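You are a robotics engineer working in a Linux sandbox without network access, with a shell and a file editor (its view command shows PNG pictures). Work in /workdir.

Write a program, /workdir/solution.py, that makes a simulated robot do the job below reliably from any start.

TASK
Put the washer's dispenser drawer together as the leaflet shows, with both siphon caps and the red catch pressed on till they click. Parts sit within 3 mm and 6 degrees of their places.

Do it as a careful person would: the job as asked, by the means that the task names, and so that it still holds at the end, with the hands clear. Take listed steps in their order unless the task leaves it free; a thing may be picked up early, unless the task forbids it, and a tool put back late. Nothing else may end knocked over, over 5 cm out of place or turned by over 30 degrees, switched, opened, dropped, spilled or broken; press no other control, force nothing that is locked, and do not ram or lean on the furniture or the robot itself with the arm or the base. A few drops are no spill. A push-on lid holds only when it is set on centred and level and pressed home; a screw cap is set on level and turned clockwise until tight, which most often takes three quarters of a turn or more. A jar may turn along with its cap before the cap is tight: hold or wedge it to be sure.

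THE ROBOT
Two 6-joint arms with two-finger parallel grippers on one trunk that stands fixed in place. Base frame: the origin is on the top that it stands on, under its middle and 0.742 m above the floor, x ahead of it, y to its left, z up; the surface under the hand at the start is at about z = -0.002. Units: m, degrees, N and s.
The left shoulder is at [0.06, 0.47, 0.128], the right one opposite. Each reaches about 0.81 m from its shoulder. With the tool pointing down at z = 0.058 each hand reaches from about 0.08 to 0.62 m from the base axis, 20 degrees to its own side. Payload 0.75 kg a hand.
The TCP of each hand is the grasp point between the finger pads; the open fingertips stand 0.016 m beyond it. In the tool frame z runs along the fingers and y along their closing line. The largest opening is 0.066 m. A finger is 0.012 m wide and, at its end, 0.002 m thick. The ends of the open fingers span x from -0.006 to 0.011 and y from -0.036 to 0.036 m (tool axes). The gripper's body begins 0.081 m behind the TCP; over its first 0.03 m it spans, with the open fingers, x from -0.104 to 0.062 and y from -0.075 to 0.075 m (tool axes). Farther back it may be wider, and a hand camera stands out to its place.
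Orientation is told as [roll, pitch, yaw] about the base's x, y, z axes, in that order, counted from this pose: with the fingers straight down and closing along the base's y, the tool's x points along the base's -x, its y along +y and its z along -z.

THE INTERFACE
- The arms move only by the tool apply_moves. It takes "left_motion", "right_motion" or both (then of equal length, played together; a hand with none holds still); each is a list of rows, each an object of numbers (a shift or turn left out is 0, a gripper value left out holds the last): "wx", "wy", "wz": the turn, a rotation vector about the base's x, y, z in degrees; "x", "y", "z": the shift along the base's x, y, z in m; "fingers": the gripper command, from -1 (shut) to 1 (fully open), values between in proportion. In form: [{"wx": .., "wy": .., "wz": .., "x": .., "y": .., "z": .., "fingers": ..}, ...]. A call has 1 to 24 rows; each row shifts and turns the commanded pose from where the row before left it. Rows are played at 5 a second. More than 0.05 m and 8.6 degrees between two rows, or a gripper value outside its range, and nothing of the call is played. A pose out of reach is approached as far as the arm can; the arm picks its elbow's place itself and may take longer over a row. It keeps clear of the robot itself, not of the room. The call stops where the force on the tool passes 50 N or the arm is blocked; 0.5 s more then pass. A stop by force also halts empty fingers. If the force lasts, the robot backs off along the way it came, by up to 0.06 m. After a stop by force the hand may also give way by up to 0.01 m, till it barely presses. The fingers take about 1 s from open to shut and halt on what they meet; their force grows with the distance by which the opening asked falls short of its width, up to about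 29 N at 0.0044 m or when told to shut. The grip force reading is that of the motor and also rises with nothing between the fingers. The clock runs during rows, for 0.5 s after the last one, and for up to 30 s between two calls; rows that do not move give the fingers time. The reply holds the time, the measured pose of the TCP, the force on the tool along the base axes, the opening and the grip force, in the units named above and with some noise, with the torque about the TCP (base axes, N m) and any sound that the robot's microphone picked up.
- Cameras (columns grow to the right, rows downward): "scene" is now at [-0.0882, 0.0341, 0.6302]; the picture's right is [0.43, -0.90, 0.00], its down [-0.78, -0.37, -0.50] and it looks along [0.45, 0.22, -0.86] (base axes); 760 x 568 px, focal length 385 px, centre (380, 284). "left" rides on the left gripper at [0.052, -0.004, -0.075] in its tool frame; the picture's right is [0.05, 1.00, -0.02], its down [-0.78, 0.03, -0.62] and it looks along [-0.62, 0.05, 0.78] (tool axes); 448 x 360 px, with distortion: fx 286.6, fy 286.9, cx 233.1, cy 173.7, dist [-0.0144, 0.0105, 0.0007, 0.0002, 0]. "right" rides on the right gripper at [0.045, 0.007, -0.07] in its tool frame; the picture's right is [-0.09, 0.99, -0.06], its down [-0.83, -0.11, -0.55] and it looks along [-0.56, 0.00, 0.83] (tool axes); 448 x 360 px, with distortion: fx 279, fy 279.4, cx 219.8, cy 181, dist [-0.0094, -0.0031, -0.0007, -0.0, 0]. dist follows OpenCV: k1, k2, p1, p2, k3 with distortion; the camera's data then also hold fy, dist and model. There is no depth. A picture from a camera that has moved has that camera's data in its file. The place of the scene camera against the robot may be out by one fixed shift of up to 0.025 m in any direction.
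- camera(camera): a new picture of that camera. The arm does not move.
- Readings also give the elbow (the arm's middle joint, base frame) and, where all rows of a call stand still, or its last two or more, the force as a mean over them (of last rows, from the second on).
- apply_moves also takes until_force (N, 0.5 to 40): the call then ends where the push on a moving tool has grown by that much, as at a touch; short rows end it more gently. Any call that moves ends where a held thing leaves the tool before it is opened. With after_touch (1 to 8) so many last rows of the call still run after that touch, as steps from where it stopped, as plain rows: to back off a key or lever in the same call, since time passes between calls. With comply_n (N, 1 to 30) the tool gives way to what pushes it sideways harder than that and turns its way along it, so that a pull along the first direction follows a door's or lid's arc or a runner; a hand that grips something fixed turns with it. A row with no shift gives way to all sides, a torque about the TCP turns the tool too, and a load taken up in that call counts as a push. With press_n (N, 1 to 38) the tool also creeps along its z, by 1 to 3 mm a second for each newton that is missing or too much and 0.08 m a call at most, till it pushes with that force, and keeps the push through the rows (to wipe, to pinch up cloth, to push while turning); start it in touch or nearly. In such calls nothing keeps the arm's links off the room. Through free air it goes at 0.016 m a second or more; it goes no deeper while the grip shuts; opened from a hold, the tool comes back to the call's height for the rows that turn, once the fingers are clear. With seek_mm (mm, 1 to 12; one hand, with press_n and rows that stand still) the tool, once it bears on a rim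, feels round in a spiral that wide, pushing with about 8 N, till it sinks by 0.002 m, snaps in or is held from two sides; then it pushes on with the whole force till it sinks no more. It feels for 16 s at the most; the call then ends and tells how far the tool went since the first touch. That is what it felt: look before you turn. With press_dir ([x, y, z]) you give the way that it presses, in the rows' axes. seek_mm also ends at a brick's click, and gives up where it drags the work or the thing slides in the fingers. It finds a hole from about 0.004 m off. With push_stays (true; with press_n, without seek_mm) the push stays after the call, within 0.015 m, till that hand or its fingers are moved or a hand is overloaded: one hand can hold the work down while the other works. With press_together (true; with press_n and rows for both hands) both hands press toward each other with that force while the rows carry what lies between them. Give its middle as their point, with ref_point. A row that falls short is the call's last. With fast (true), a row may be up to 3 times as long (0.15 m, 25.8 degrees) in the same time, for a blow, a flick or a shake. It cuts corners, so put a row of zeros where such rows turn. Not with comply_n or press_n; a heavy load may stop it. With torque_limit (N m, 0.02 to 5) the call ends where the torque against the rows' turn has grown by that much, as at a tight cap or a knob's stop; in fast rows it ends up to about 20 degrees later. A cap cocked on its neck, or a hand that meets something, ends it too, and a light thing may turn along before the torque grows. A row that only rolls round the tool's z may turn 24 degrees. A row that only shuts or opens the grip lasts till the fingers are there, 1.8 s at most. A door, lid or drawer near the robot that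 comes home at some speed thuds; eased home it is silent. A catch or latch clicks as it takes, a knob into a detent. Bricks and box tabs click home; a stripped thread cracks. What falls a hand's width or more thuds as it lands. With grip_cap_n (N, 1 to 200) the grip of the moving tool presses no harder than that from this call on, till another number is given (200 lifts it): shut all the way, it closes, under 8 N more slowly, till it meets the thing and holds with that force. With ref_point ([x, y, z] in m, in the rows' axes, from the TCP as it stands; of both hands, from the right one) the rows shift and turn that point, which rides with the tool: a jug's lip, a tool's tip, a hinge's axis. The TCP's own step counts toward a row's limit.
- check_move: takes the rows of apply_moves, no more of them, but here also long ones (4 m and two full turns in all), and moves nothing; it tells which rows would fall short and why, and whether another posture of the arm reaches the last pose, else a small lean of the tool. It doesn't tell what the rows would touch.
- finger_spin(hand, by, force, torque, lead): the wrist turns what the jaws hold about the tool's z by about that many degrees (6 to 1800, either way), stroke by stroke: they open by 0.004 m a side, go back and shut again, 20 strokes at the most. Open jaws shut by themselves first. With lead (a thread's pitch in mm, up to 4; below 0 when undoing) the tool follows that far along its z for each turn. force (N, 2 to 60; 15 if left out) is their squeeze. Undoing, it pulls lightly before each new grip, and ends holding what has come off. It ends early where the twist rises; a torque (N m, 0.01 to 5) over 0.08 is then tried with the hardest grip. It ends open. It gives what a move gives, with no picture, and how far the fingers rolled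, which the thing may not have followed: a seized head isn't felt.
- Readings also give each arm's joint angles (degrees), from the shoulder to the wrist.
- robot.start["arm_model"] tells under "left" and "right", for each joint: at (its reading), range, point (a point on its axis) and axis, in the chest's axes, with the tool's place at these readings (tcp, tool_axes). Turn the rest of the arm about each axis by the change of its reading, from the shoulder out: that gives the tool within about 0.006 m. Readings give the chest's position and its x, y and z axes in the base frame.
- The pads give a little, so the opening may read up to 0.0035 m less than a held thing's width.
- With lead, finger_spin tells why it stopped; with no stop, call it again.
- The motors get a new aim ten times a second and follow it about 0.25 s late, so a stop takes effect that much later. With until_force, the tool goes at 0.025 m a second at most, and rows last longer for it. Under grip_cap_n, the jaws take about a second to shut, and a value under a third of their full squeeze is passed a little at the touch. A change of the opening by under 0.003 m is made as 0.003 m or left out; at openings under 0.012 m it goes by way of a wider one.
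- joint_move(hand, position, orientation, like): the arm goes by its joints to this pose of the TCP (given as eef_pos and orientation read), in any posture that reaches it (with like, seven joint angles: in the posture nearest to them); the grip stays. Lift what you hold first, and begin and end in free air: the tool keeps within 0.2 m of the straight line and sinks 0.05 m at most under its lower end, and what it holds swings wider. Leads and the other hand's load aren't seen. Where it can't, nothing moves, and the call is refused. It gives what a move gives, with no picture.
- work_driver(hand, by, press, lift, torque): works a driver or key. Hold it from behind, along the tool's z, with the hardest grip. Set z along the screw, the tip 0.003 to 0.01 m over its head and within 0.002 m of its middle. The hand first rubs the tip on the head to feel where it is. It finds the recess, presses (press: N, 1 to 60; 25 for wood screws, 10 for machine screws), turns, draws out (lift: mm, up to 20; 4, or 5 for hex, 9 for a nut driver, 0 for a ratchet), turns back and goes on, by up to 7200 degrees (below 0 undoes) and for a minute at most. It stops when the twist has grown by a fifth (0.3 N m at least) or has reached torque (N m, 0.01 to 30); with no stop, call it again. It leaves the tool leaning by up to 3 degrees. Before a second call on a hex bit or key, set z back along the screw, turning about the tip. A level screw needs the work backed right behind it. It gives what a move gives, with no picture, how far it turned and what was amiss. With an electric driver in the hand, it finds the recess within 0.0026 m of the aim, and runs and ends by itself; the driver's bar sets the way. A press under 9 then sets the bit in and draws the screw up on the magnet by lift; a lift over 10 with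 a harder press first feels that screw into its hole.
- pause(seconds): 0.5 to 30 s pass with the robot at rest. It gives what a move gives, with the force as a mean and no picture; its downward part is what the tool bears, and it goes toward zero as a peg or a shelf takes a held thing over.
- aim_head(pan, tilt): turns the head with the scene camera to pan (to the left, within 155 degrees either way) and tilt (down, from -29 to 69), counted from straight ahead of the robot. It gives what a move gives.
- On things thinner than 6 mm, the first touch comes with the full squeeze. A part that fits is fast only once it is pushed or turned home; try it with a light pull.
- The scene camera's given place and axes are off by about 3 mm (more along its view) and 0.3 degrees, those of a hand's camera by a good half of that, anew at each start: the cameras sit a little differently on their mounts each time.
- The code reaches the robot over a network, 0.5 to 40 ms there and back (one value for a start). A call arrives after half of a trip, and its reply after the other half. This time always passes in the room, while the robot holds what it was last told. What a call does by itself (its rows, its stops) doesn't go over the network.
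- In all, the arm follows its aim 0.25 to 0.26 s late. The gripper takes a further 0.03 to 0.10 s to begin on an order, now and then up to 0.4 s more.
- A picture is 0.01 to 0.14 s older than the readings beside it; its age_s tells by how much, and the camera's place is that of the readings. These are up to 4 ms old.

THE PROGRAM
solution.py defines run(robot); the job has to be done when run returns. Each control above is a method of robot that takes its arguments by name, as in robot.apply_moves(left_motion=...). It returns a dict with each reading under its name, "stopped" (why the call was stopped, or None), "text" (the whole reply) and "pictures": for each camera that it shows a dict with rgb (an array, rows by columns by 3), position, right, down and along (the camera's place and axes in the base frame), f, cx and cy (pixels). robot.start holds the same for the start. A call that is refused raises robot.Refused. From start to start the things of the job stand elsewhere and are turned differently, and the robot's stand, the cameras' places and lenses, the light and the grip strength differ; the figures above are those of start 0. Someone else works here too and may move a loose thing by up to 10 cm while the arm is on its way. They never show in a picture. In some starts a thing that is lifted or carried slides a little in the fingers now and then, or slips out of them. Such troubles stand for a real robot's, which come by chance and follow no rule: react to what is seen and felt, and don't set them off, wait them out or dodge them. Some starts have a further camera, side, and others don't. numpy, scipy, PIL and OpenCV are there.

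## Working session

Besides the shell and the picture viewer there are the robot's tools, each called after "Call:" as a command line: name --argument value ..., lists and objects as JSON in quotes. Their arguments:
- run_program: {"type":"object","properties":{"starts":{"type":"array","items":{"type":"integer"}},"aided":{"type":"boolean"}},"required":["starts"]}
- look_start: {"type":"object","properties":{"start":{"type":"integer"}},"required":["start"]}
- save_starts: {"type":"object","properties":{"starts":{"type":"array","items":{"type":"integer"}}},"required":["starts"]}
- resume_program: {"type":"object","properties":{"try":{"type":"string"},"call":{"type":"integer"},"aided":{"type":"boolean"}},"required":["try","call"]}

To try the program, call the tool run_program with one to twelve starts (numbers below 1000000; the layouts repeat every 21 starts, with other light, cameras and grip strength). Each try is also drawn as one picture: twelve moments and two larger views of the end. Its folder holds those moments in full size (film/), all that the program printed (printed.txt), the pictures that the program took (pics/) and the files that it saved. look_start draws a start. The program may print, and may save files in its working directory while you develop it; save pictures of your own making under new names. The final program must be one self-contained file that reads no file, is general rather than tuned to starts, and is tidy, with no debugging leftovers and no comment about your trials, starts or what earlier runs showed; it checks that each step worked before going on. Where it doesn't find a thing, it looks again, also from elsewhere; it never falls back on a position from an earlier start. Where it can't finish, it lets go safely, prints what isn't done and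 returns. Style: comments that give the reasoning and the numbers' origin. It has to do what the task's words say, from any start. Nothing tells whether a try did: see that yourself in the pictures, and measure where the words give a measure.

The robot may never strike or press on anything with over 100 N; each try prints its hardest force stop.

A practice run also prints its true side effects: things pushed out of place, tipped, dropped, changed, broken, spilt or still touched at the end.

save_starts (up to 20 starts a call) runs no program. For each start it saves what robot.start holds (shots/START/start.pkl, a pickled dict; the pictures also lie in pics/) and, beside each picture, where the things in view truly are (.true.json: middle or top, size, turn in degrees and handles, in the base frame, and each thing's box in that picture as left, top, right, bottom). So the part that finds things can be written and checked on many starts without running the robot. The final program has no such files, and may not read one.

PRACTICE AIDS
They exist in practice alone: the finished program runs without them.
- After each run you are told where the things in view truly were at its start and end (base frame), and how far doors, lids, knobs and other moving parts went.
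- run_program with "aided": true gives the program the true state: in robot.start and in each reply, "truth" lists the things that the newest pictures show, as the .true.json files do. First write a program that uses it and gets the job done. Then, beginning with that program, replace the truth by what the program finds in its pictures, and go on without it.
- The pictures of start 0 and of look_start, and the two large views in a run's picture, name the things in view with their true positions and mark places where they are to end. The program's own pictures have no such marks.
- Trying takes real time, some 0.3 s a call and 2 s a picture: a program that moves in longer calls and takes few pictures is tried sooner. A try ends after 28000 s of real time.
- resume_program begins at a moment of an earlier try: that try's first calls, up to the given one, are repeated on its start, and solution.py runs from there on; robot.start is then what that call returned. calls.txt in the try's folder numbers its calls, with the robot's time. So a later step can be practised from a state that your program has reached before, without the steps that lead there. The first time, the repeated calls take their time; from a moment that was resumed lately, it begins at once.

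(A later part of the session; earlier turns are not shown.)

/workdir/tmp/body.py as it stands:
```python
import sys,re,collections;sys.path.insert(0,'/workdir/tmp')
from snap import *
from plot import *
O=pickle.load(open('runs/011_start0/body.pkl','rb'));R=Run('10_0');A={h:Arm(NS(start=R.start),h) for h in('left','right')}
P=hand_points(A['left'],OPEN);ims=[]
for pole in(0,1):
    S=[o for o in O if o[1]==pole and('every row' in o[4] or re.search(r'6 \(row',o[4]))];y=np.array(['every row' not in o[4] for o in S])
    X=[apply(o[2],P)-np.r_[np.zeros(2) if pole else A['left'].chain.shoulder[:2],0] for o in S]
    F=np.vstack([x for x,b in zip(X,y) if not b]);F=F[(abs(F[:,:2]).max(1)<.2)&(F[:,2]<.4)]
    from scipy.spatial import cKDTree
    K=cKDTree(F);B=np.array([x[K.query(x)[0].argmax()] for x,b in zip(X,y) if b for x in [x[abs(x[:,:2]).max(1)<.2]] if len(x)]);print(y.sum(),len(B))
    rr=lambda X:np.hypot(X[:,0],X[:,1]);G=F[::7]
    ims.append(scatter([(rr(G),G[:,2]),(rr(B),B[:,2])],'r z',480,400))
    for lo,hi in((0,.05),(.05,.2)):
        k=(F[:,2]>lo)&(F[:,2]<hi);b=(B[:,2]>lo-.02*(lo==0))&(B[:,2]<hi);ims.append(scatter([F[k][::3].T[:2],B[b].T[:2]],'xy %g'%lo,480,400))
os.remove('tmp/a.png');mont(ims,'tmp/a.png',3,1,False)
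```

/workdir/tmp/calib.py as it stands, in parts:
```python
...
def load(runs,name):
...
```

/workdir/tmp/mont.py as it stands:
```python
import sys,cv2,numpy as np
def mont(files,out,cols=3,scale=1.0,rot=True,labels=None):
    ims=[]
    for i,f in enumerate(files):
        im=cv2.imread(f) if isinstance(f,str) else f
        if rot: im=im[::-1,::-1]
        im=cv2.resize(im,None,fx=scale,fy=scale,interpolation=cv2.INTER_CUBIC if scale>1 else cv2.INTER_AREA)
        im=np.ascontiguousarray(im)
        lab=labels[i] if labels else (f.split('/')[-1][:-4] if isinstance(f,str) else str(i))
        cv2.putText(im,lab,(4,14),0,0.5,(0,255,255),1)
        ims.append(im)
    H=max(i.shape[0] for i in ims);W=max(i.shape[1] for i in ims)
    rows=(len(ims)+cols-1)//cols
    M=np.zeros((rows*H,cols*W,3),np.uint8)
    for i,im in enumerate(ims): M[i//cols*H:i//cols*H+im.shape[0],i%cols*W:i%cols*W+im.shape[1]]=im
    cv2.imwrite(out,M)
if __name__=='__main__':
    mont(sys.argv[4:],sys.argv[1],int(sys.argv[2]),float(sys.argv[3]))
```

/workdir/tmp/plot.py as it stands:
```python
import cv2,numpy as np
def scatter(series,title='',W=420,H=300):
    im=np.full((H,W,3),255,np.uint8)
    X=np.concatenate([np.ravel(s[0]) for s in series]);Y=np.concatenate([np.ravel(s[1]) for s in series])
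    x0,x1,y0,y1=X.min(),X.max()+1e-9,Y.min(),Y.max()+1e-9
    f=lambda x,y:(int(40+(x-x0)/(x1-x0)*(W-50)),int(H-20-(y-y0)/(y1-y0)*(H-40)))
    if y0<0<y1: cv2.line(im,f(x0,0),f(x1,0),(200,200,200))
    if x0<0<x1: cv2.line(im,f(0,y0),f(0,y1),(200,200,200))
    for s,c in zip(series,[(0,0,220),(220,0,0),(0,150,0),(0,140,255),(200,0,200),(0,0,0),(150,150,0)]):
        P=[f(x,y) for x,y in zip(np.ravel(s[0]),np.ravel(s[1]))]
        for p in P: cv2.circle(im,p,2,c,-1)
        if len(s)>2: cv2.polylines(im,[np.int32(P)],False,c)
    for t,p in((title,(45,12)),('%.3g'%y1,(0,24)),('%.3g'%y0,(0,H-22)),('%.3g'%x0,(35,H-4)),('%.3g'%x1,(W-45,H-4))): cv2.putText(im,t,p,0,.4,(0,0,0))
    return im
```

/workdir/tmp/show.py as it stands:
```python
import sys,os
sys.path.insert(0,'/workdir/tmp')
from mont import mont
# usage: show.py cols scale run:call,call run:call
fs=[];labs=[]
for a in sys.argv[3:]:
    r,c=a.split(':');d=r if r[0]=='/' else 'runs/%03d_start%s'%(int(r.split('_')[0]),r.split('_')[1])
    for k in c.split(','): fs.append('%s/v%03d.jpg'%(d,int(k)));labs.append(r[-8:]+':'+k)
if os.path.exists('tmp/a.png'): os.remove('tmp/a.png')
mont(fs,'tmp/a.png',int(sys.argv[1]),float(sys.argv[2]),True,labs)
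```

```bash
cd /workdir && cat tmp/fake.py tmp/fakephys.py tmp/replay.py tmp/snap.py tmp/servo2.py; cat tmp/lib.py tmp/plans.py
```

```text
"""Rough stand-in robot: soft joints, joint offsets, ray-cast pictures, kinematic grasping."""
from lib import *
from truth import truth
NAMES={'dispenser drawer':('drawer',DRAWER,(225,225,220)),'fascia panel':('fascia',FASCIA,(225,225,220)),'softener insert':('softener insert',SOFTENER_INSERT,(50,110,190)),'bleach insert':('bleach insert',BLEACH_INSERT,(220,110,30)),
'slotted block':('block',BLOCK,(190,135,70)),'liquid gate':('gate',GATE,(115,115,120)),'softener siphon cap':('softener cap',SOFTENER_CAP,(50,110,200)),'bleach siphon cap':('bleach cap',BLEACH_CAP,(225,130,30)),'release catch':('catch',CATCH,(200,45,40))}
def true_poses(T,s=None):
    if s is None: s=sum(T['dispenser drawer']['size'])/.371
    out={}
    for n,(k,m,c) in NAMES.items():
        if n not in T: continue
        t=T[n];R=turn_z(t['yaw']*DEG)
        if 'cap' in n: R=R@turn_y(-t.get('tilt',0)*DEG)
        if 'catch' in n: R=R@turn_x(t.get('tilt',0)*DEG)
        out[k]=pose(R,np.array(t['centre'])-R@m.shape.middle*s)
    return out,s
def layout(s):
    T={}
    for k in (s%21+21,s%21,s):
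        if k<40: T.update(truth(k))
    g=T['liquid gate'];T.setdefault('slotted block',dict(g,centre=np.array(g['centre'])-[0,0,.022]))
    T.setdefault('dispenser drawer leaflet',dict(centre=[.66,.15,.12],yaw=-90));T.setdefault('release catch',dict(centre=[.17,-.1,0],yaw=40,tilt=90))
    return T
class Fake:
    class Refused(Exception): pass
    def __init__(s,k,offsets=1):
        s.start=pickle.load(open(f'/workdir/shots/{k}/start.pkl','rb'));T=layout(k);s.P,s.s=true_poses(T);s.rng=rng=np.random.default_rng(k)
        s.z=s.P['drawer'][2,3];s.M={v[0]:v[1] for v in NAMES.values()};s.C={v[0]:v[2] for v in NAMES.values()}
        for n in s.P: s.P[n][2,3]+=s.z+(.005*s.s if n=='gate' else 0)-apply(s.P[n],s.M[n].shape.corners*s.s)[:,2].min()
        L=T['dispenser drawer leaflet'];s.fixed=[(pose(turn_z(L['yaw']*DEG)@turn_x(-35*DEG),L['centre']),[[hull_of(block(205,1,158)*MM)[0]]],(215,212,205)),(np.eye(4),[[hull_of(rod(53,(-10,70))*MM)[0]]],(120,120,115))]
        s.A={};s.calls=s.pics=s.rows=0;s.held={};s.events=[];s.home=set();s.hook=None
        for h in('left','right'):
            a=s.A[h]=Arm(s,h);a.errors=rng.normal(0,1,18)*World.ARM_DOUBT*.85*offsets;a.width=OPEN;s.held[h]=None
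        for h in s.A: s.start['pictures'][h]=s.camera(h)['pictures'][h]
    def camera(s,camera):
        s.pics+=1;a=s.A[camera];d=dict(s.start['pictures'][camera]);told=a.chain.tool(a.q)@a.bracket
        d.update(position=told[:3,3],right=told[:3,0],down=told[:3,1],along=told[:3,2]);p=Picture(d);C=a.tool()@a.mount()
        if not hasattr(a,'rays'): a.rays=p.rays(np.stack(np.meshgrid(np.arange(448),np.arange(360)),-1))
        W=a.rays@C[:3,:3].T;Z=np.where(W[...,2]<0,(s.z-C[2,3])/np.minimum(W[...,2],-1e-6),9.);X=C[:3,3]+W*Z[...,None]
        im=np.where(((abs(X[...,0]-.32)<.48)&(abs(X[...,1]-.1)<.75))[...,None],[85.,120,95],[150.,140,135])
        I=inverse(C);items=[(I@s.pose_of(n),s.s,s.M[n].shape.solids,s.M[n].shape.parts,s.C[n]) for n in s.P]+[(I@T,1,so,None,c) for T,so,c in s.fixed]
        F=finger_solids(a.width);items.append((inverse(a.mount()),1,[[hull_of(f)[0]] for f in F],[[f] for f in F],(30,30,30)))
        for T,k,solids,parts,col in items:
            for i,pl in enumerate(solids):
                st=1
                if parts:
                    c=apply(T,parts[i][0]*k)
                    if c[:,2].max()<0: continue
                    uv=p.project(c);lo=np.clip(uv.min(0)-3,0,p.size).astype(int);hi=np.clip(uv.max(0)+4,0,p.size).astype(int)
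                    if (hi<=lo).any(): continue
                else: lo,hi,st=(0,0),p.size,4
                w=(slice(lo[1],hi[1]),slice(lo[0],hi[0]));R=a.rays[w][::st,::st];sh=R.shape[:2];R=(R.reshape(-1,3)@T[:3,:3]).astype('f4');o=inverse(T)[:3,3]/k
                def span(P):
                    sl=R@P[:,:3].T.astype('f4')+1e-9;t=-(P[:,:3]@o+P[:,3]).astype('f4')/sl;e=np.where(sl<0,t,-9);l=np.where(sl>0,t,9);return e.max(1),l.min(1),P[e.argmax(1),:3],-P[l.argmin(1),:3]
                e,l,n,_=span(pl[0]);dark=np.ones(len(e))
                for P in pl[1:]:
                    e2,l2,_,n2=span(P);m=(e2<=e)&(l2>e);e=np.where(m,l2,e);n=np.where(m[:,None],n2,n);dark[m]=.3 if len(P)>22 or np.ptp(parts[i][1][:,0])<.02 else .8
                n=n@(C@T)[:3,:3].T;sha=((.68+.3*n[:,2]+.1*n[:,0]+.05*n[:,1])*dark).reshape(sh);z=np.where((e<l)&(e>0),e*k,99).reshape(sh)
                if st>1: z,sha=(v.repeat(st,0).repeat(st,1) for v in(z,sha))
                m=z<Z[w];Z[w][m]=z[m];im[w][m]=sha[m][:,None]*col
        d['rgb']=np.clip(cv2.GaussianBlur(im,(0,0),.8)+s.rng.normal(0,2,(360,448,1)),0,255).astype('u1')
        return {'pictures':{camera:d}}
    def pose_of(s,n):
        for h,v in s.held.items():
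            if v and v[0]==n: return s.A[h].tool()@v[1]
        return s.P[n]
    def apply_moves(s,**k):
        s.calls+=1;h=[x[:-7] for x in k if x.endswith('_motion')][0];a=s.A[h];rows=k[h+'_motion'];assert 1<=len(rows)<=24;s.text='';s.stop=None;a.f=0
        for r in rows:
            s.rows+=1;d=np.array([r.get(x,0) for x in('x','y','z','wx','wy','wz')],float);assert np.linalg.norm(d[:3])<=.05 and np.linalg.norm(d[3:])<=8.6
            a.command=nudged(a.command,d*np.repeat([1,DEG],3));qc=a.chain.joints(nudged(a.command,s.rng.normal(0,1,6)*np.repeat([.0003,.001],3)*d.any()),a.q)
            if qc is None or a.chain.room(qc)<0: s.events.append('out of reach');continue
            if abs(qc-a.q).max()>.7: s.events.append('joint jump')
            q=np.clip(a.q,qc-a._lag(qc,np.ones(6)),qc-a._lag(qc,-np.ones(6)));s.physics(a,q,r)
            if s.stop: break
        out={'text':s.text,'stopped':s.stop,'t':s.rows*.2+s.calls*.5}
        for h,a in s.A.items():
            T=a.chain.tool(a.q);out.update({h+'_eef_pos':T[:3,3].round(4),h+'_orientation':orientation_of(T).round(1),h+'_joint angles':a.chain.to_reading(a.q).round(1),h+'_force':[0,0,getattr(a,'f',0)],h+'_width':a.width})
        return out
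    def physics(s,a,q,r):
        a.q=q
        if 'fingers' in r: a.width=(r['fingers']+1)/2*OPEN
if os.path.exists('/workdir/tmp/fakephys.py'): exec(open('/workdir/tmp/fakephys.py').read())
def _inside(s,n,X,tol):
    L=apply(inverse(s.P[n]),X)/s.s;r=np.zeros(len(X),bool);sh=s.M[n].shape
    m=np.all((L>sh.low)&(L<sh.high),1)
    if not m.any(): return False
    L=L[m]
    for pl in sh.solids:
        w=(L@pl[0][:,:3].T+pl[0][:,3]).max(1)<-tol
        for P in pl[1:]: w&=(L@P[:,:3].T+P[:,3]).max(1)>tol
        if w.any(): return True
    return False
def _hit(s,a,q):
    T=a.tool(q);v=s.held[a.hand];X=apply(T,np.vstack(finger_solids(a.width,[FINGER_SKIN])))
    if v: X=np.vstack([X,apply(T@v[1],s.M[v[0]].shape.points*s.s)])
    if X[:,2].min()>.09: return None
    if X[:,2].min()<s.z-.0004: return 'table'
    return next((n for n in s.P if not(v and v[0]==n) and _inside(s,n,X,.0005)),None)
def physics(s,a,q,r):
    h=a.hand
    if abs(q-a.q).max()>1e-9 and 'fingers' not in r:
        q0=a.q;d=np.linalg.norm(a.tool(q)[:3,3]-a.tool()[:3,3]);n=int(d/.0005)+1 if d<.02 else 4;down=a.tool(q)[2,3]<a.tool()[2,3]
        for k in range(1,n+1):
            qq=q0+(q-q0)*k/n;hit=_hit(s,a,qq) if down or d>.02 else None
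            if hit:
                a.f=2500*(a.tool()[2,3]-a.tool(q)[2,3])
                if a.f>15 and not s.held[h] and hit[-3:] in('cap','tch') and hit not in s.home: s.home.add(hit);s.text+=' a click'
                if d>.025: s.events.append('hit '+hit);s.stop='force';s.text+='commanded pose is now the measured';a.command=a.chain.tool(a.q)
                break
            a.q=qq
    if 'fingers' in r:
        w=(r['fingers']+1)/2*OPEN;T=a.tool()
        if s.held[h]:
            if w>a.width+.003: n=s.held[h][0];s.P[n]=s.pose_of(n);s.held[h]=None;a.width=w
            return
        ys=np.linspace(-a.width/2,a.width/2,200);X=apply(T,PAD+np.outer(ys,[0,1,0]));a.width=w
        for n in s.P:
            m=ys[s.M[n].shape.holds(apply(inverse(s.P[n]),X)/s.s)]
            if len(m) and np.ptp(m)>w: s.held[h]=(n,shifted(inverse(T)@s.P[n],[0,-(m[0]+m[-1])/2,0]));a.width=np.ptp(m)-.002;break
Fake.physics=physics
def report(r):
    o=[]
    for st in STEPS:
        D=inverse(r.P[st.ground]@pose(None,st.seat*r.s))@r.P[st.name];o.append('%s %s'%(st.name,(D[:3,3]*1e3).round(1)))
    return ' '.join(o)+' %s'%sorted(r.home)
from lib import *
exec(open('/workdir/exp/dev.py').read())
class Replay:
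    class Refused(Exception): pass
    def __init__(s,f): d=pickle.load(open(f,'rb'));s.start=d[0];s.it=iter(d[1])
    def apply_moves(s,**k): e=next(s.it);assert e[0]=='move';return e[2]
    def camera(s,camera): e=next(s.it);assert e[0]=='camera';return dict(pictures={camera:dict(e[2],rgb=cv2.imdecode(e[2]['rgb'],1))},truth=e[3])
for d in sys.argv[1:]:
    os.chdir('/workdir/runs/'+d);run(Replay('rec.pkl'))
from lib import *
from types import SimpleNamespace as NS
class Run:
    def __init__(s,r):
        s.name=r;s.d='/workdir/runs/%03d_start%s'%(int(r.split('_')[0]),r.split('_')[1]);s.start,s.rec,s.snap=pickle.load(open(s.d+'/rec.pkl','rb'))
    def world(s,c):
        w=World(NS(start=s.start));S=s.snap[c];A={a.hand:a for a in w.arms}
        for a,(e,q,wd) in zip(w.arms,S['arms']): a.errors,a.q,a.width=e.copy(),q,wd
        w.scale,w.table,w.cov=S['scale'],S['table'],S['cov'].copy()
        for t,(p,h,o,l) in zip(w.things,S['things']): t.pose,t.holder,t.on,t.lead=p,h and A[h],o and w[o],l
        return w
    def data(s,c): e=s.rec[c-1];return dict(e[2],rgb=cv2.imdecode(e[2]['rgb'],1))
    def view(s,w,c):
        S=s.snap[c];i=int(S['hand']=='right');a=w.arms[i];a.q,a.width=S['arms'][i][1:];return View(a,s.data(c),a.width)
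    def truth(s,c): return {t['name']:t for t in s.rec[c-1][3] or []}
def over(w,v,z=2,box=None,only=None,gamma=1):
    im=cv2.resize((255*(v.picture.rgb[:,:,::-1]/255)**gamma).astype('u1'),None,fx=z,fy=z,interpolation=cv2.INTER_CUBIC);U=[]
    for th in w.things:
        if th.pose is None or th.holder not in(None,v.arm): continue
        G=w.expect(v,th)[0];o=Outline(v.picture,th.model,w.scale,G,w.in_front(v,th,G))
        if th.name==box: U=o.uv
        if only and th.name not in only: continue
        for q,r,l in zip(o.uv,o.rim,o.lit): cv2.circle(im,tuple((((q+.5)*z-.5)*16).round().astype(int).tolist()),18,(255,0,255) if r else (0,0,255) if l else (0,255,255),-1,cv2.LINE_AA,4)
    if len(U): a=np.maximum(U.min(0)-15,0)*z;b=(U.max(0)+15)*z;im=im[int(a[1]):int(b[1]),int(a[0]):int(b[0])]
    return im
def show(ims,cols,labels=None,scale=1):
    if os.path.exists('/workdir/tmp/a.png'): os.remove('/workdir/tmp/a.png')
    mont(ims,'/workdir/tmp/a.png',cols,scale,True,labels)
from servo import *
def data(rs):
    out=[]
    for r in rs:
        M=moves(Run(r))
        for h in('left','right'):
            m=[]
            for x in M:
                if x.h!=h or x.F[2]>4.5 or any(c is None for c in x.C) or (r=='10_0' and 480<x.c<637) or len(x.C)<4: continue
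                x.l0=x.a._lag(x.q,np.zeros(6));x.B=x.a._lag(x.q,np.ones(6))-x.l0;x.Ji=np.linalg.inv(x.a.chain.jacobian(x.q));d=x.q-x.q0
                x.small=abs(d).max()<8*DEG;last=wrapped(x.C[-2]-x.C[-3])
                x.way=np.sign(d)*(abs(d)>.1*DEG) if x.small else np.sign(last)*(abs(last)>.1*DEG)
                x.y=x.qc-x.q-x.l0-x.way*x.B;m.append(x)
            out.append(m)
    return out
def score(D,make):
    E=[]
    for m in D:
        f=make()
        for x in m:
            e=f(x)*(x.way!=0)
            if x.small and x.q[2]>55*DEG: E.append((x.a.chain.jacobian(x.q)@e)[:3]*1e3)
    E=np.array(E);l=np.linalg.norm(E[:,:2],axis=1);return 'lat %s z %s n %d'%(np.percentile(l,[50,90,98]),np.percentile(abs(E[:,2]),[50,90,98]),len(E))
def trim(g,o):
    T=np.zeros((2,6))
    def f(x):
        e=x.y-np.where(x.way>0,T[1],T[0]);W=np.array([x.way<0,x.way>0]);T[:]+=g*np.clip(e,-.8*DEG,.8*DEG)*(W+o*W[::-1]);return e
    return f
def kf(jm=.4,jd=.1,jq=.05,qc=.15,qo=.1,qb=.03):
    s=np.zeros(18);P=np.diag(np.r_[[2*MM]*3,[.2*DEG]*3,[.1*DEG]*6,[.1*DEG]*6]**2)
    def f(x):
        k=min(1,abs(x.q-x.q0).max())+.01;P[:]+=np.diag(np.r_[[qc*MM]*3,[.01*DEG]*3,[qo*DEG*k**.5]*6,[qb*DEG*k**.5]*6]**2)
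        H=np.c_[x.Ji,np.eye(6),np.diag(x.way)];e=x.y-H@s;R=x.Ji@spread_of(jm,jd)@x.Ji.T+np.diag(np.where(x.way!=0,jq*DEG,1)**2)
        K=P@H.T@np.linalg.inv(H@P@H.T+R);s[:]+=K@e;P[:]-=K@H@P;return e
    return f
D=data(sys.argv[1:])
print('none',score(D,lambda:trim(0,0)))
for g,o in((.35,0),(.2,0),(.3,.6),(.2,.6),(.2,1)): print(g,o,score(D,lambda:trim(g,o)))
for k in({},dict(qc=.3),dict(qc=.07),dict(qo=0),dict(qo=.2),dict(qb=0),dict(qb=.1),dict(jq=.1),dict(jq=.02),dict(jm=.2),dict(jd=.03),dict(jd=.2)): print(k,score(D,lambda:kf(**k)))
import glob,pickle,sys,time,os
sys.path.insert(0,'/workdir/tmp')
for _f in sorted(glob.glob('/workdir/src/*.py')): exec(compile(open(_f).read(),_f,'exec'),globals())
from mont import mont
np.set_printoptions(precision=3,suppress=True,linewidth=200)
from fake import *
from types import SimpleNamespace as NS
for s in eval(sys.argv[1]):
    r=Fake(s);w=World(r);w.scale=r.s;w.table=r.z;L=layout(s)['dispenser drawer leaflet']
    for a in w.arms: a.errors=r.A[a.hand].errors
    Y=(MAP_XY-L['centre'][:2])@turn_z(L['yaw']*DEG)[:2,:2];w.bare=~((abs(Y[...,0])<.21)&(Y[...,1]>-.09))&(MAP_XY[...,0]<.62)&(MAP_XY[...,1]>-.55)
    for th in w.things: th.pose=r.P[th.name]
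    o=[];t=time.time()
    for st in STEPS:
        seat=w[st.ground].pose@pose(None,st.seat*w.scale);pl=Planner(w,st);p=pl.plan(seat);txt=''
        for k in range(3):
            if p is None: txt+='NONE';break
            txt+='%s%d(%.1f)'%(p[0].hand[0].upper(),round(math.atan2(p[1].rotation[2,0],-p[1].rotation[2,2])/DEG),pl.total)
            if not p[4]: break
            txt+='^' if p[3][2,2]>.9 else '_';w[st.name].pose=p[3];pl=Planner(w,st);p=pl.plan(seat)
        w[st.name].pose=seat;o.append(txt)
    print(s,'%.0fs'%(time.time()-t),' | '.join(o),flush=True)
```

```bash
cd /workdir && cat exp/body.py; ls runs/011*; cat runs/011*/printed.txt | head -60; python tmp/show.py 2 0.8 10_0:43 >/dev/null 2>&1; ls start0/pics
```

```text
import pickle
def run(robot):
    j=Job(robot);w=j.world;rng=np.random.default_rng(1);OUT=[]
    for a in w.arms[::-1]: j.park(a)
    while len(OUT)<700:
        pole=len(OUT)%3==2;a=w.arms[int(pole and rng.random()<.5)]
        r=rng.uniform(.07,.2) if pole else rng.uniform(.1,.3);az=rng.uniform(-100,100)*DEG
        p=np.r_[(np.zeros(2) if pole else a.chain.shoulder[:2])+r*np.array([math.cos(az),math.sin(az)]),rng.uniform(.01,.14)]
        T=pose(turn_z(rng.uniform(0,6.3))@FINGERS_DOWN@turn_y(rng.uniform(-25,55)*DEG),p);q=a.chain.joints(T)
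        if a.strain(q)>4: continue
        rows=[];at=a.command
        for qq in np.linspace(a.q,q,7)[1:]:
            U=a.chain.tool(qq);rows.append(dict(zip(("x","y","z","wx","wy","wz"),(difference(U,at)/np.repeat([1,DEG],3)).tolist())));at=U
        try: r=robot.check_move(**{a.hand+'_motion':rows})
        except robot.Refused as e: r=dict(text='REF '+str(e))
        OUT.append((a.hand,pole,T,q,r['text']))
    pickle.dump(OUT,open('body.pkl','wb'));print(OUT[0][4][:300])
body.pkl
calls.txt
film
film.png
pics
printed.txt
solution.py
every row is in reach
000_left.json
000_left.png
000_right.json
000_right.png
000_scene.json
000_scene.png
```

View /workdir/runs/010_start7/film.png

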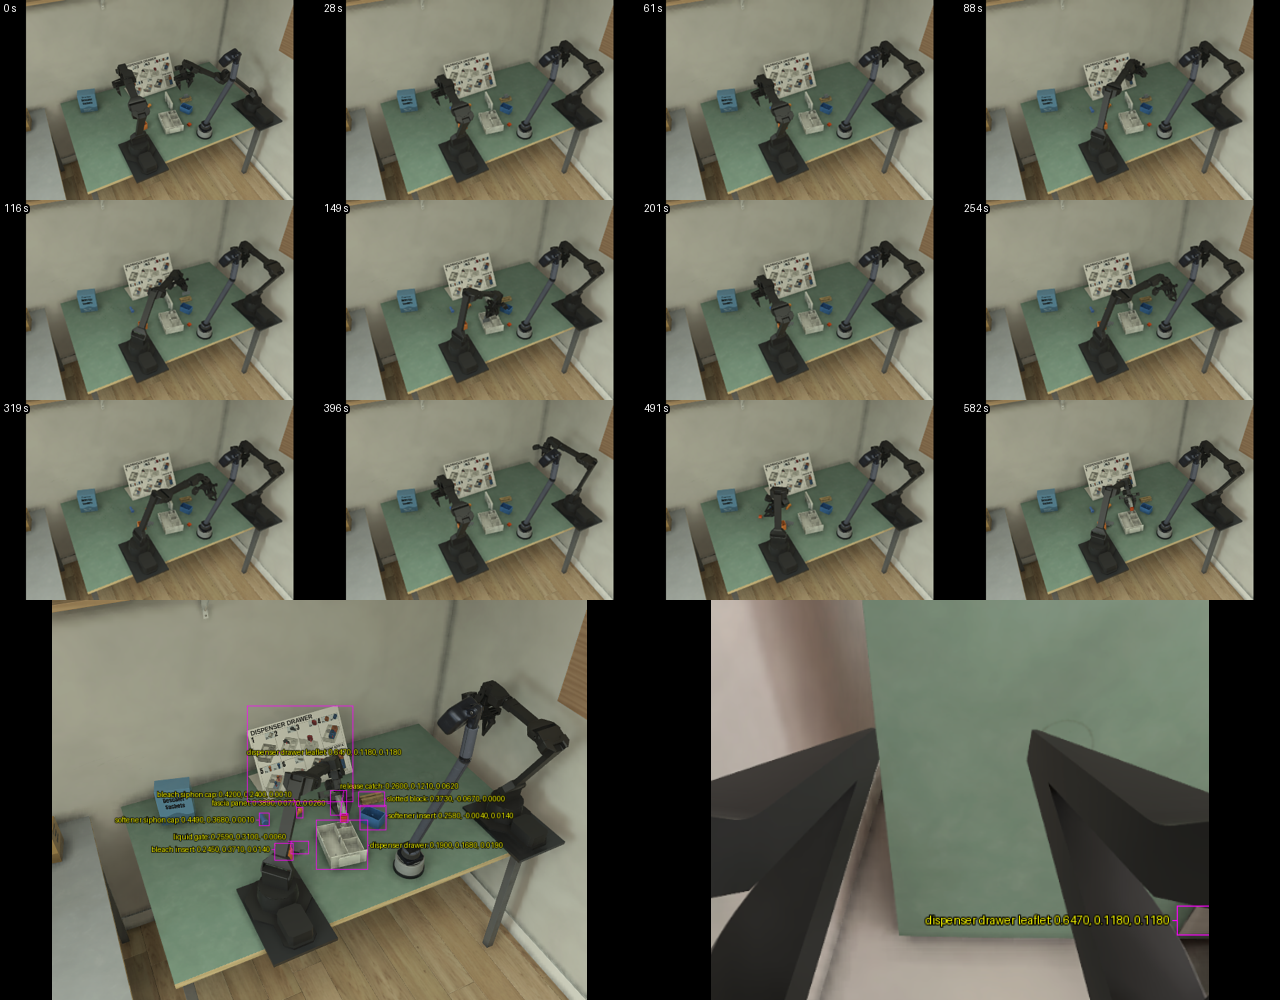

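```bash
cd /workdir && cat runs/010_start7/printed.txt | head -20; grep -n -E "STEP|PICK|LOWER|PRESS|TROUBLE|TEXT" runs/010_start0/log.txt | cut -c1-170 | head -90
```

```text
gate: the gate isn't where it was
gate: the gate isn't where it was
gate: the gate isn't where it was
gate: the gate can't be found
gate: the gate can't be found
gate: the gate can't be found
Not done: gate
catch: the catch lies otherwise than planned
catch: the catch lies otherwise than planned
catch: the catch lies otherwise than planned
catch: the catch lies otherwise than planned
catch: the catch doesn't go in
19:[32 42s] STEP gate 
24:[38 65s] PICK gate left lean 0 at (249.7 -29.5 27.4) lead 0.0 s 1.011 table -4.0 expect w 8.1
34:[47 78s] LOWER gate to (114.5 235.9 -0.7)
43:[54 88s] TROUBLE the gate isn't where it was
44:[54 88s] STEP gate 
45:[56 92s]   TEXT None ['heard: thud']
78:[90 154s] TROUBLE the gate can't be found
79:[90 154s] STEP gate 
113:[127 226s] TROUBLE the gate can't be found
114:[127 226s] STEP gate 
152:[167 302s] TROUBLE the gate can't be found
153:[167 302s] STEP gate 
190:[207 377s] TROUBLE the gate can't be found
191:[207 377s] STEP gate 
224:[244 448s] TROUBLE the gate can't be found
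225:[244 448s] STEP catch 
228:[247 455s] PICK catch right lean -90 at (158.1 -59.2 6.7) lead 1.8 s 1.009 table -2.2 expect w 28.2
242:[261 474s] LOWER catch to (142.5 -67.6 7.0)
260:[280 497s] STEP catch 
261:[280 497s] PICK catch left lean 35 at (148.5 -55.8 7.2) lead 2.1 s 1.009 table -2.3 expect w 28.2
275:[295 520s] LOWER catch to (149.5 309.4 27.7)
291:[312 544s]   TEXT None ['heard: snap']
295:[316 548s] STEP catch (0.3 0.0 0.6)(0.9 0.2 -179.6)
296:[316 548s] PRESS catch
315:[334 566s] STEP catch (0.1 -0.1 1.1)(0.6 -1.3 -179.7)
316:[334 566s] PRESS catch
335:[352 583s] STEP catch (0.1 -0.2 1.2)(0.6 -1.6 -179.9)
336:[352 583s] PRESS catch
357:[372 601s] STEP catch (0.0 -0.1 1.2)(0.4 -1.4 -179.8)
358:[372 601s] PRESS catch
379:[392 620s] STEP bleach insert 
382:[395 624s] PICK bleach insert left lean 0 at (352.2 331.0 20.7) lead 0.0 s 1.008 table -2.5 expect w 52.8
393:[405 636s] LOWER bleach insert to (168.6 269.1 0.3)
421:[434 670s] STEP bleach insert (-0.1 -0.5 2.1)(0.2 0.3 -179.8)
422:[434 670s] STEP softener insert 
425:[436 672s] PICK softener insert left lean 0 at (348.7 166.8 20.5) lead 0.0 s 1.008 table -2.5 expect w 52.8
439:[450 692s] LOWER softener insert to (199.5 204.0 0.3)
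464:[474 723s] TROUBLE the softener insert isn't where it was
465:[474 723s] STEP softener insert 
466:[476 727s]   TEXT None ['heard: thud']
471:[479 729s] TROUBLE no grip takes the softener insert to its place
472:[479 729s] STEP softener insert 
473:[479 729s] TROUBLE no grip takes the softener insert to its place
474:[479 729s] STEP softener insert 
475:[479 729s] TROUBLE no grip takes the softener insert to its place
476:[479 729s] STEP softener insert 
477:[479 729s] TROUBLE no grip takes the softener insert to its place
478:[479 729s] STEP softener insert 
479:[479 729s] TROUBLE no grip takes the softener insert to its place
480:[479 729s] STEP bleach cap 
482:[480 734s]   TEXT None ["left hand out of reach, approached as far as the arm can: row 21 (row 21: the arm would meet the robot's body; short by 0.004 m and 2.0 degre
484:[481 734s] PICK bleach cap left lean 90 at (203.9 501.4 8.7) lead 3.0 s 1.008 table -2.5 expect w 18.1
497:[494 750s]   TEXT None ["left hand out of reach, approached as far as the arm can: row 2 (row 2: the arm would meet the robot's body; short by 0.01 m and 2.0 degrees)
505:[499 757s] TROUBLE the grip on the bleach cap missed
506:[499 757s] STEP bleach cap 
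510:[503 764s]   TEXT None ["left hand out of reach, approached as far as the arm can: row 10 (row 10: the arm would meet the robot's body; short by 0.015 m and 1.0 degre
512:[504 764s] PICK bleach cap left lean 90 at (203.7 501.6 8.6) lead 3.3 s 1.008 table -2.5 expect w 18.1
525:[517 783s]   TEXT None ["left hand out of reach, approached as far as the arm can: row 6 (row 6: the arm would meet the robot's body; short by 0.004 m and 0.0 degrees
533:[522 790s] TROUBLE the grip on the bleach cap missed
534:[522 790s] STEP bleach cap 
538:[526 796s]   TEXT None ["left hand out of reach, approached as far as the arm can: row 9 (row 9: the arm would meet the robot's body; short by 0.015 m and 1.0 degrees
540:[527 796s] PICK bleach cap left lean 90 at (203.8 501.5 8.6) lead 3.4 s 1.008 table -2.5 expect w 18.1
553:[540 816s]   TEXT None ["left hand out of reach, approached as far as the arm can: row 5 (row 5: the arm would meet the robot's body; short by 0.004 m and 0.0 degrees
555:[541 817s]   TEXT None ["left hand out of reach, approached as far as the arm can: row 5 (row 5: the arm would meet the robot's body; short by 0.007 m and 1.0 degrees
557:[542 819s]   TEXT None ["left hand out of reach, approached as far as the arm can: row 6 (row 6: the arm would meet the robot's body; short by 0.004 m and 1.0 degrees
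563:[545 823s] TROUBLE the grip on the bleach cap missed
564:[545 823s] STEP bleach cap 
569:[550 830s] PICK bleach cap left lean 90 at (203.7 501.5 8.6) lead 3.7 s 1.008 table -2.5 expect w 18.1
577:[558 843s]   TEXT None ["left hand out of reach, approached as far as the arm can: row 5 (row 5: the arm would meet the robot's body; short by 0.005 m and 2.0 degrees
580:[560 846s]   TEXT None ["left hand out of reach, approached as far as the arm can: row 5 (row 5: the arm would meet the robot's body; short by 0.004 m and 1.0 degrees
582:[561 848s]   TEXT None ["left hand out of reach, approached as far as the arm can: row 6 (row 6: the arm would meet the robot's body; short by 0.003 m and 1.0 degrees
585:[563 850s]   TEXT None ["left hand out of reach, approached as far as the arm can: row 6 (row 6: the arm would meet the robot's body; short by 0.008 m and 2.0 degrees
587:[564 853s]   TEXT None ["left hand out of reach, approached as far as the arm can: row 11 (row 11: the arm would meet the robot's body; short by 0.004 m and 1.0 degre
594:[568 861s] TROUBLE the grip on the bleach cap missed
595:[568 861s] STEP bleach cap 
596:[569 862s]   TEXT None ['left hand out of reach, approached as far as the arm can: row 1 (row 1: joint 5 at its end (1 is at the shoulder); short by 0.027 m and 4.0 d
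600:[572 864s]   TEXT None ['left hand out of reach, approached as far as the arm can: row 1 (row 1: joint 5 at its end (1 is at the shoulder); short by 0.033 m and 6.0 d
602:[573 864s] PICK bleach cap left lean 90 at (203.7 501.5 8.6) lead 2.7 s 1.008 table -2.4 expect w 18.1
603:[574 865s]   TEXT None ['left hand out of reach, approached as far as the arm can: row 1 (row 1: joint 5 at its end (1 is at the shoulder); short by 0.048 m and 5.0 d
607:[577 868s]   TEXT None ['left hand out of reach, approached as far as the arm can: row 1 (row 1: joint 5 at its end (1 is at the shoulder); short by 0.045 m and 7.0 d
609:[579 870s]   TEXT None ['left hand out of reach, approached as far as the arm can: row 2 (row 2: joint 5 at its end (1 is at the shoulder); short by 0.033 m and 4.0 d
611:[581 872s]   TEXT None ['left hand out of reach, approached as far as the arm can: row 1 (row 1: joint 5 at its end (1 is at the shoulder); short by 0.042 m and 6.0 d
613:[583 874s]   TEXT None ['left hand out of reach, approached as far as the arm can: row 1 (row 1: joint 5 at its end (1 is at the shoulder); short by 0.004 m and 1.0 d
615:[585 876s]   TEXT None ['left hand out of reach, approached as far as the arm can: row 1 (row 1: joint 5 at its end (1 is at the shoulder); short by 0.037 m and 6.0 d
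617:[587 878s]   TEXT None ['left hand out of reach, approached as far as the arm can: row 1 (row 1: joint 5 at its end (1 is at the shoulder); short by 0.005 m and 1.0 d
619:[589 880s]   TEXT None ['left hand out of reach, approached as far as the arm can: row 1 (row 1: joint 5 at its end (1 is at the shoulder); short by 0.03 m and 5.0 de
621:[591 882s]   TEXT None ['left hand out of reach, approached as far as the arm can: row 1 (row 1: joint 5 at its end (1 is at the shoulder); short by 0.014 m and 3.0 d
624:[594 884s]   TEXT None ['left hand out of reach, approached as far as the arm can: row 1 (row 1: joint 5 at its end (1 is at the shoulder); short by 0.026 m and 5.0 d
626:[596 886s]   TEXT None ['left hand out of reach, approached as far as the arm can: row 1 (row 1: joint 5 at its end (1 is at the shoulder); short by 0.007 m and 1.0 d
628:[598 888s]   TEXT None ['left hand out of reach, approached as far as the arm can: row 1 (row 1: joint 5 at its end (1 is at the shoulder); short by 0.028 m and 5.0 d
```

```bash
cd /workdir && export OMP_NUM_THREADS=1 OPENBLAS_NUM_THREADS=1 && python - <<'E'
import pickle,re,collections,glob
O=pickle.load(open(glob.glob('runs/011*/body.pkl')[0],'rb'))
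c=collections.Counter(re.sub(r'-?\d+\.\d+','#',o[4]) for o in O)
for k,v in c.most_common(9): print(v,k[:330])
E
grep -h -o -E "(stopped|heard)[^]]{0,200}" runs/*/printed.txt runs/*/log.txt 2>/dev/null | sed -E 's/[0-9]+(\.[0-9]+)?/#/g' | sort | uniq -c | sort -rn | head -12; grep -h "TEXT" runs/010*/log.txt | grep -v "out of reach" | cut -c1-330 | tail -6
```

```text
547 every row is in reach
54 left hand would fall short: row 6 (row 6: the arm would meet the robot's body; short by # m and # degrees; no clear posture reaches the last pose from here; it does with the tool turned by [#, #, #] degrees about the base axes)
41 left hand would fall short: row 5, 6 (row 5: the arm would meet the robot's body; short by # m and # degrees; no clear posture reaches the last pose from here)
27 left hand would fall short: row 6 (row 6: the arm would meet the robot's body; short by # m and # degrees; no clear posture reaches the last pose from here)
15 right hand would fall short: row 6 (row 6: the arm would meet the robot's body; short by # m and # degrees; no clear posture reaches the last pose from here; it does with the tool turned by [#, #, #] degrees about the base axes)
12 right hand would fall short: row 6 (row 6: the arm would meet the robot's body; short by # m and # degrees; no clear posture reaches the last pose from here)
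1 left hand would fall short: row 5, 6 (row 5: the arm would meet the robot's body; short by # m and # degrees; no clear posture reaches the last pose from here; it does with the tool turned by [#, #, #] degrees about the base axes)
1 right hand would fall short: row 6 (row 6: the arm would meet the robot's body; short by # m and # degrees; another posture of the arm reaches the last pose)
1 left hand would fall short: row 4, 5, 6 (row 4: the arm would meet the robot's body; short by # m and # degrees; no clear posture reaches the last pose from here; it does with the tool turned by [#, #, #] degrees about the base axes)
      4 heard: thud'
      3 stopped in row # (left hand): the force on the tool passed its limit at # N (the readings are from after the stop); the commanded pose is now the measured one
      1 stopped', 'text', 't', 'left_eef_pos', 'left_orientation', 'left_force', 'left_wrist_torque', 'left_width', 'left_grasp_force', 'left_joint angles', 'left_elbow', 'right_eef_pos', 'right_orientation', 'right
      1 stopped"
      1 stopped in row # (left hand): the arm was blocked (hand on the other arm); the commanded pose is now the measured one
      1 heard: snap'
[56 92s]   TEXT None ['heard: thud']
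[312 544s]   TEXT None ['heard: snap']
[476 727s]   TEXT None ['heard: thud']
[712 1094s]   TEXT None ['heard: thud']
[98 154s]   TEXT None ['heard: thud']
```

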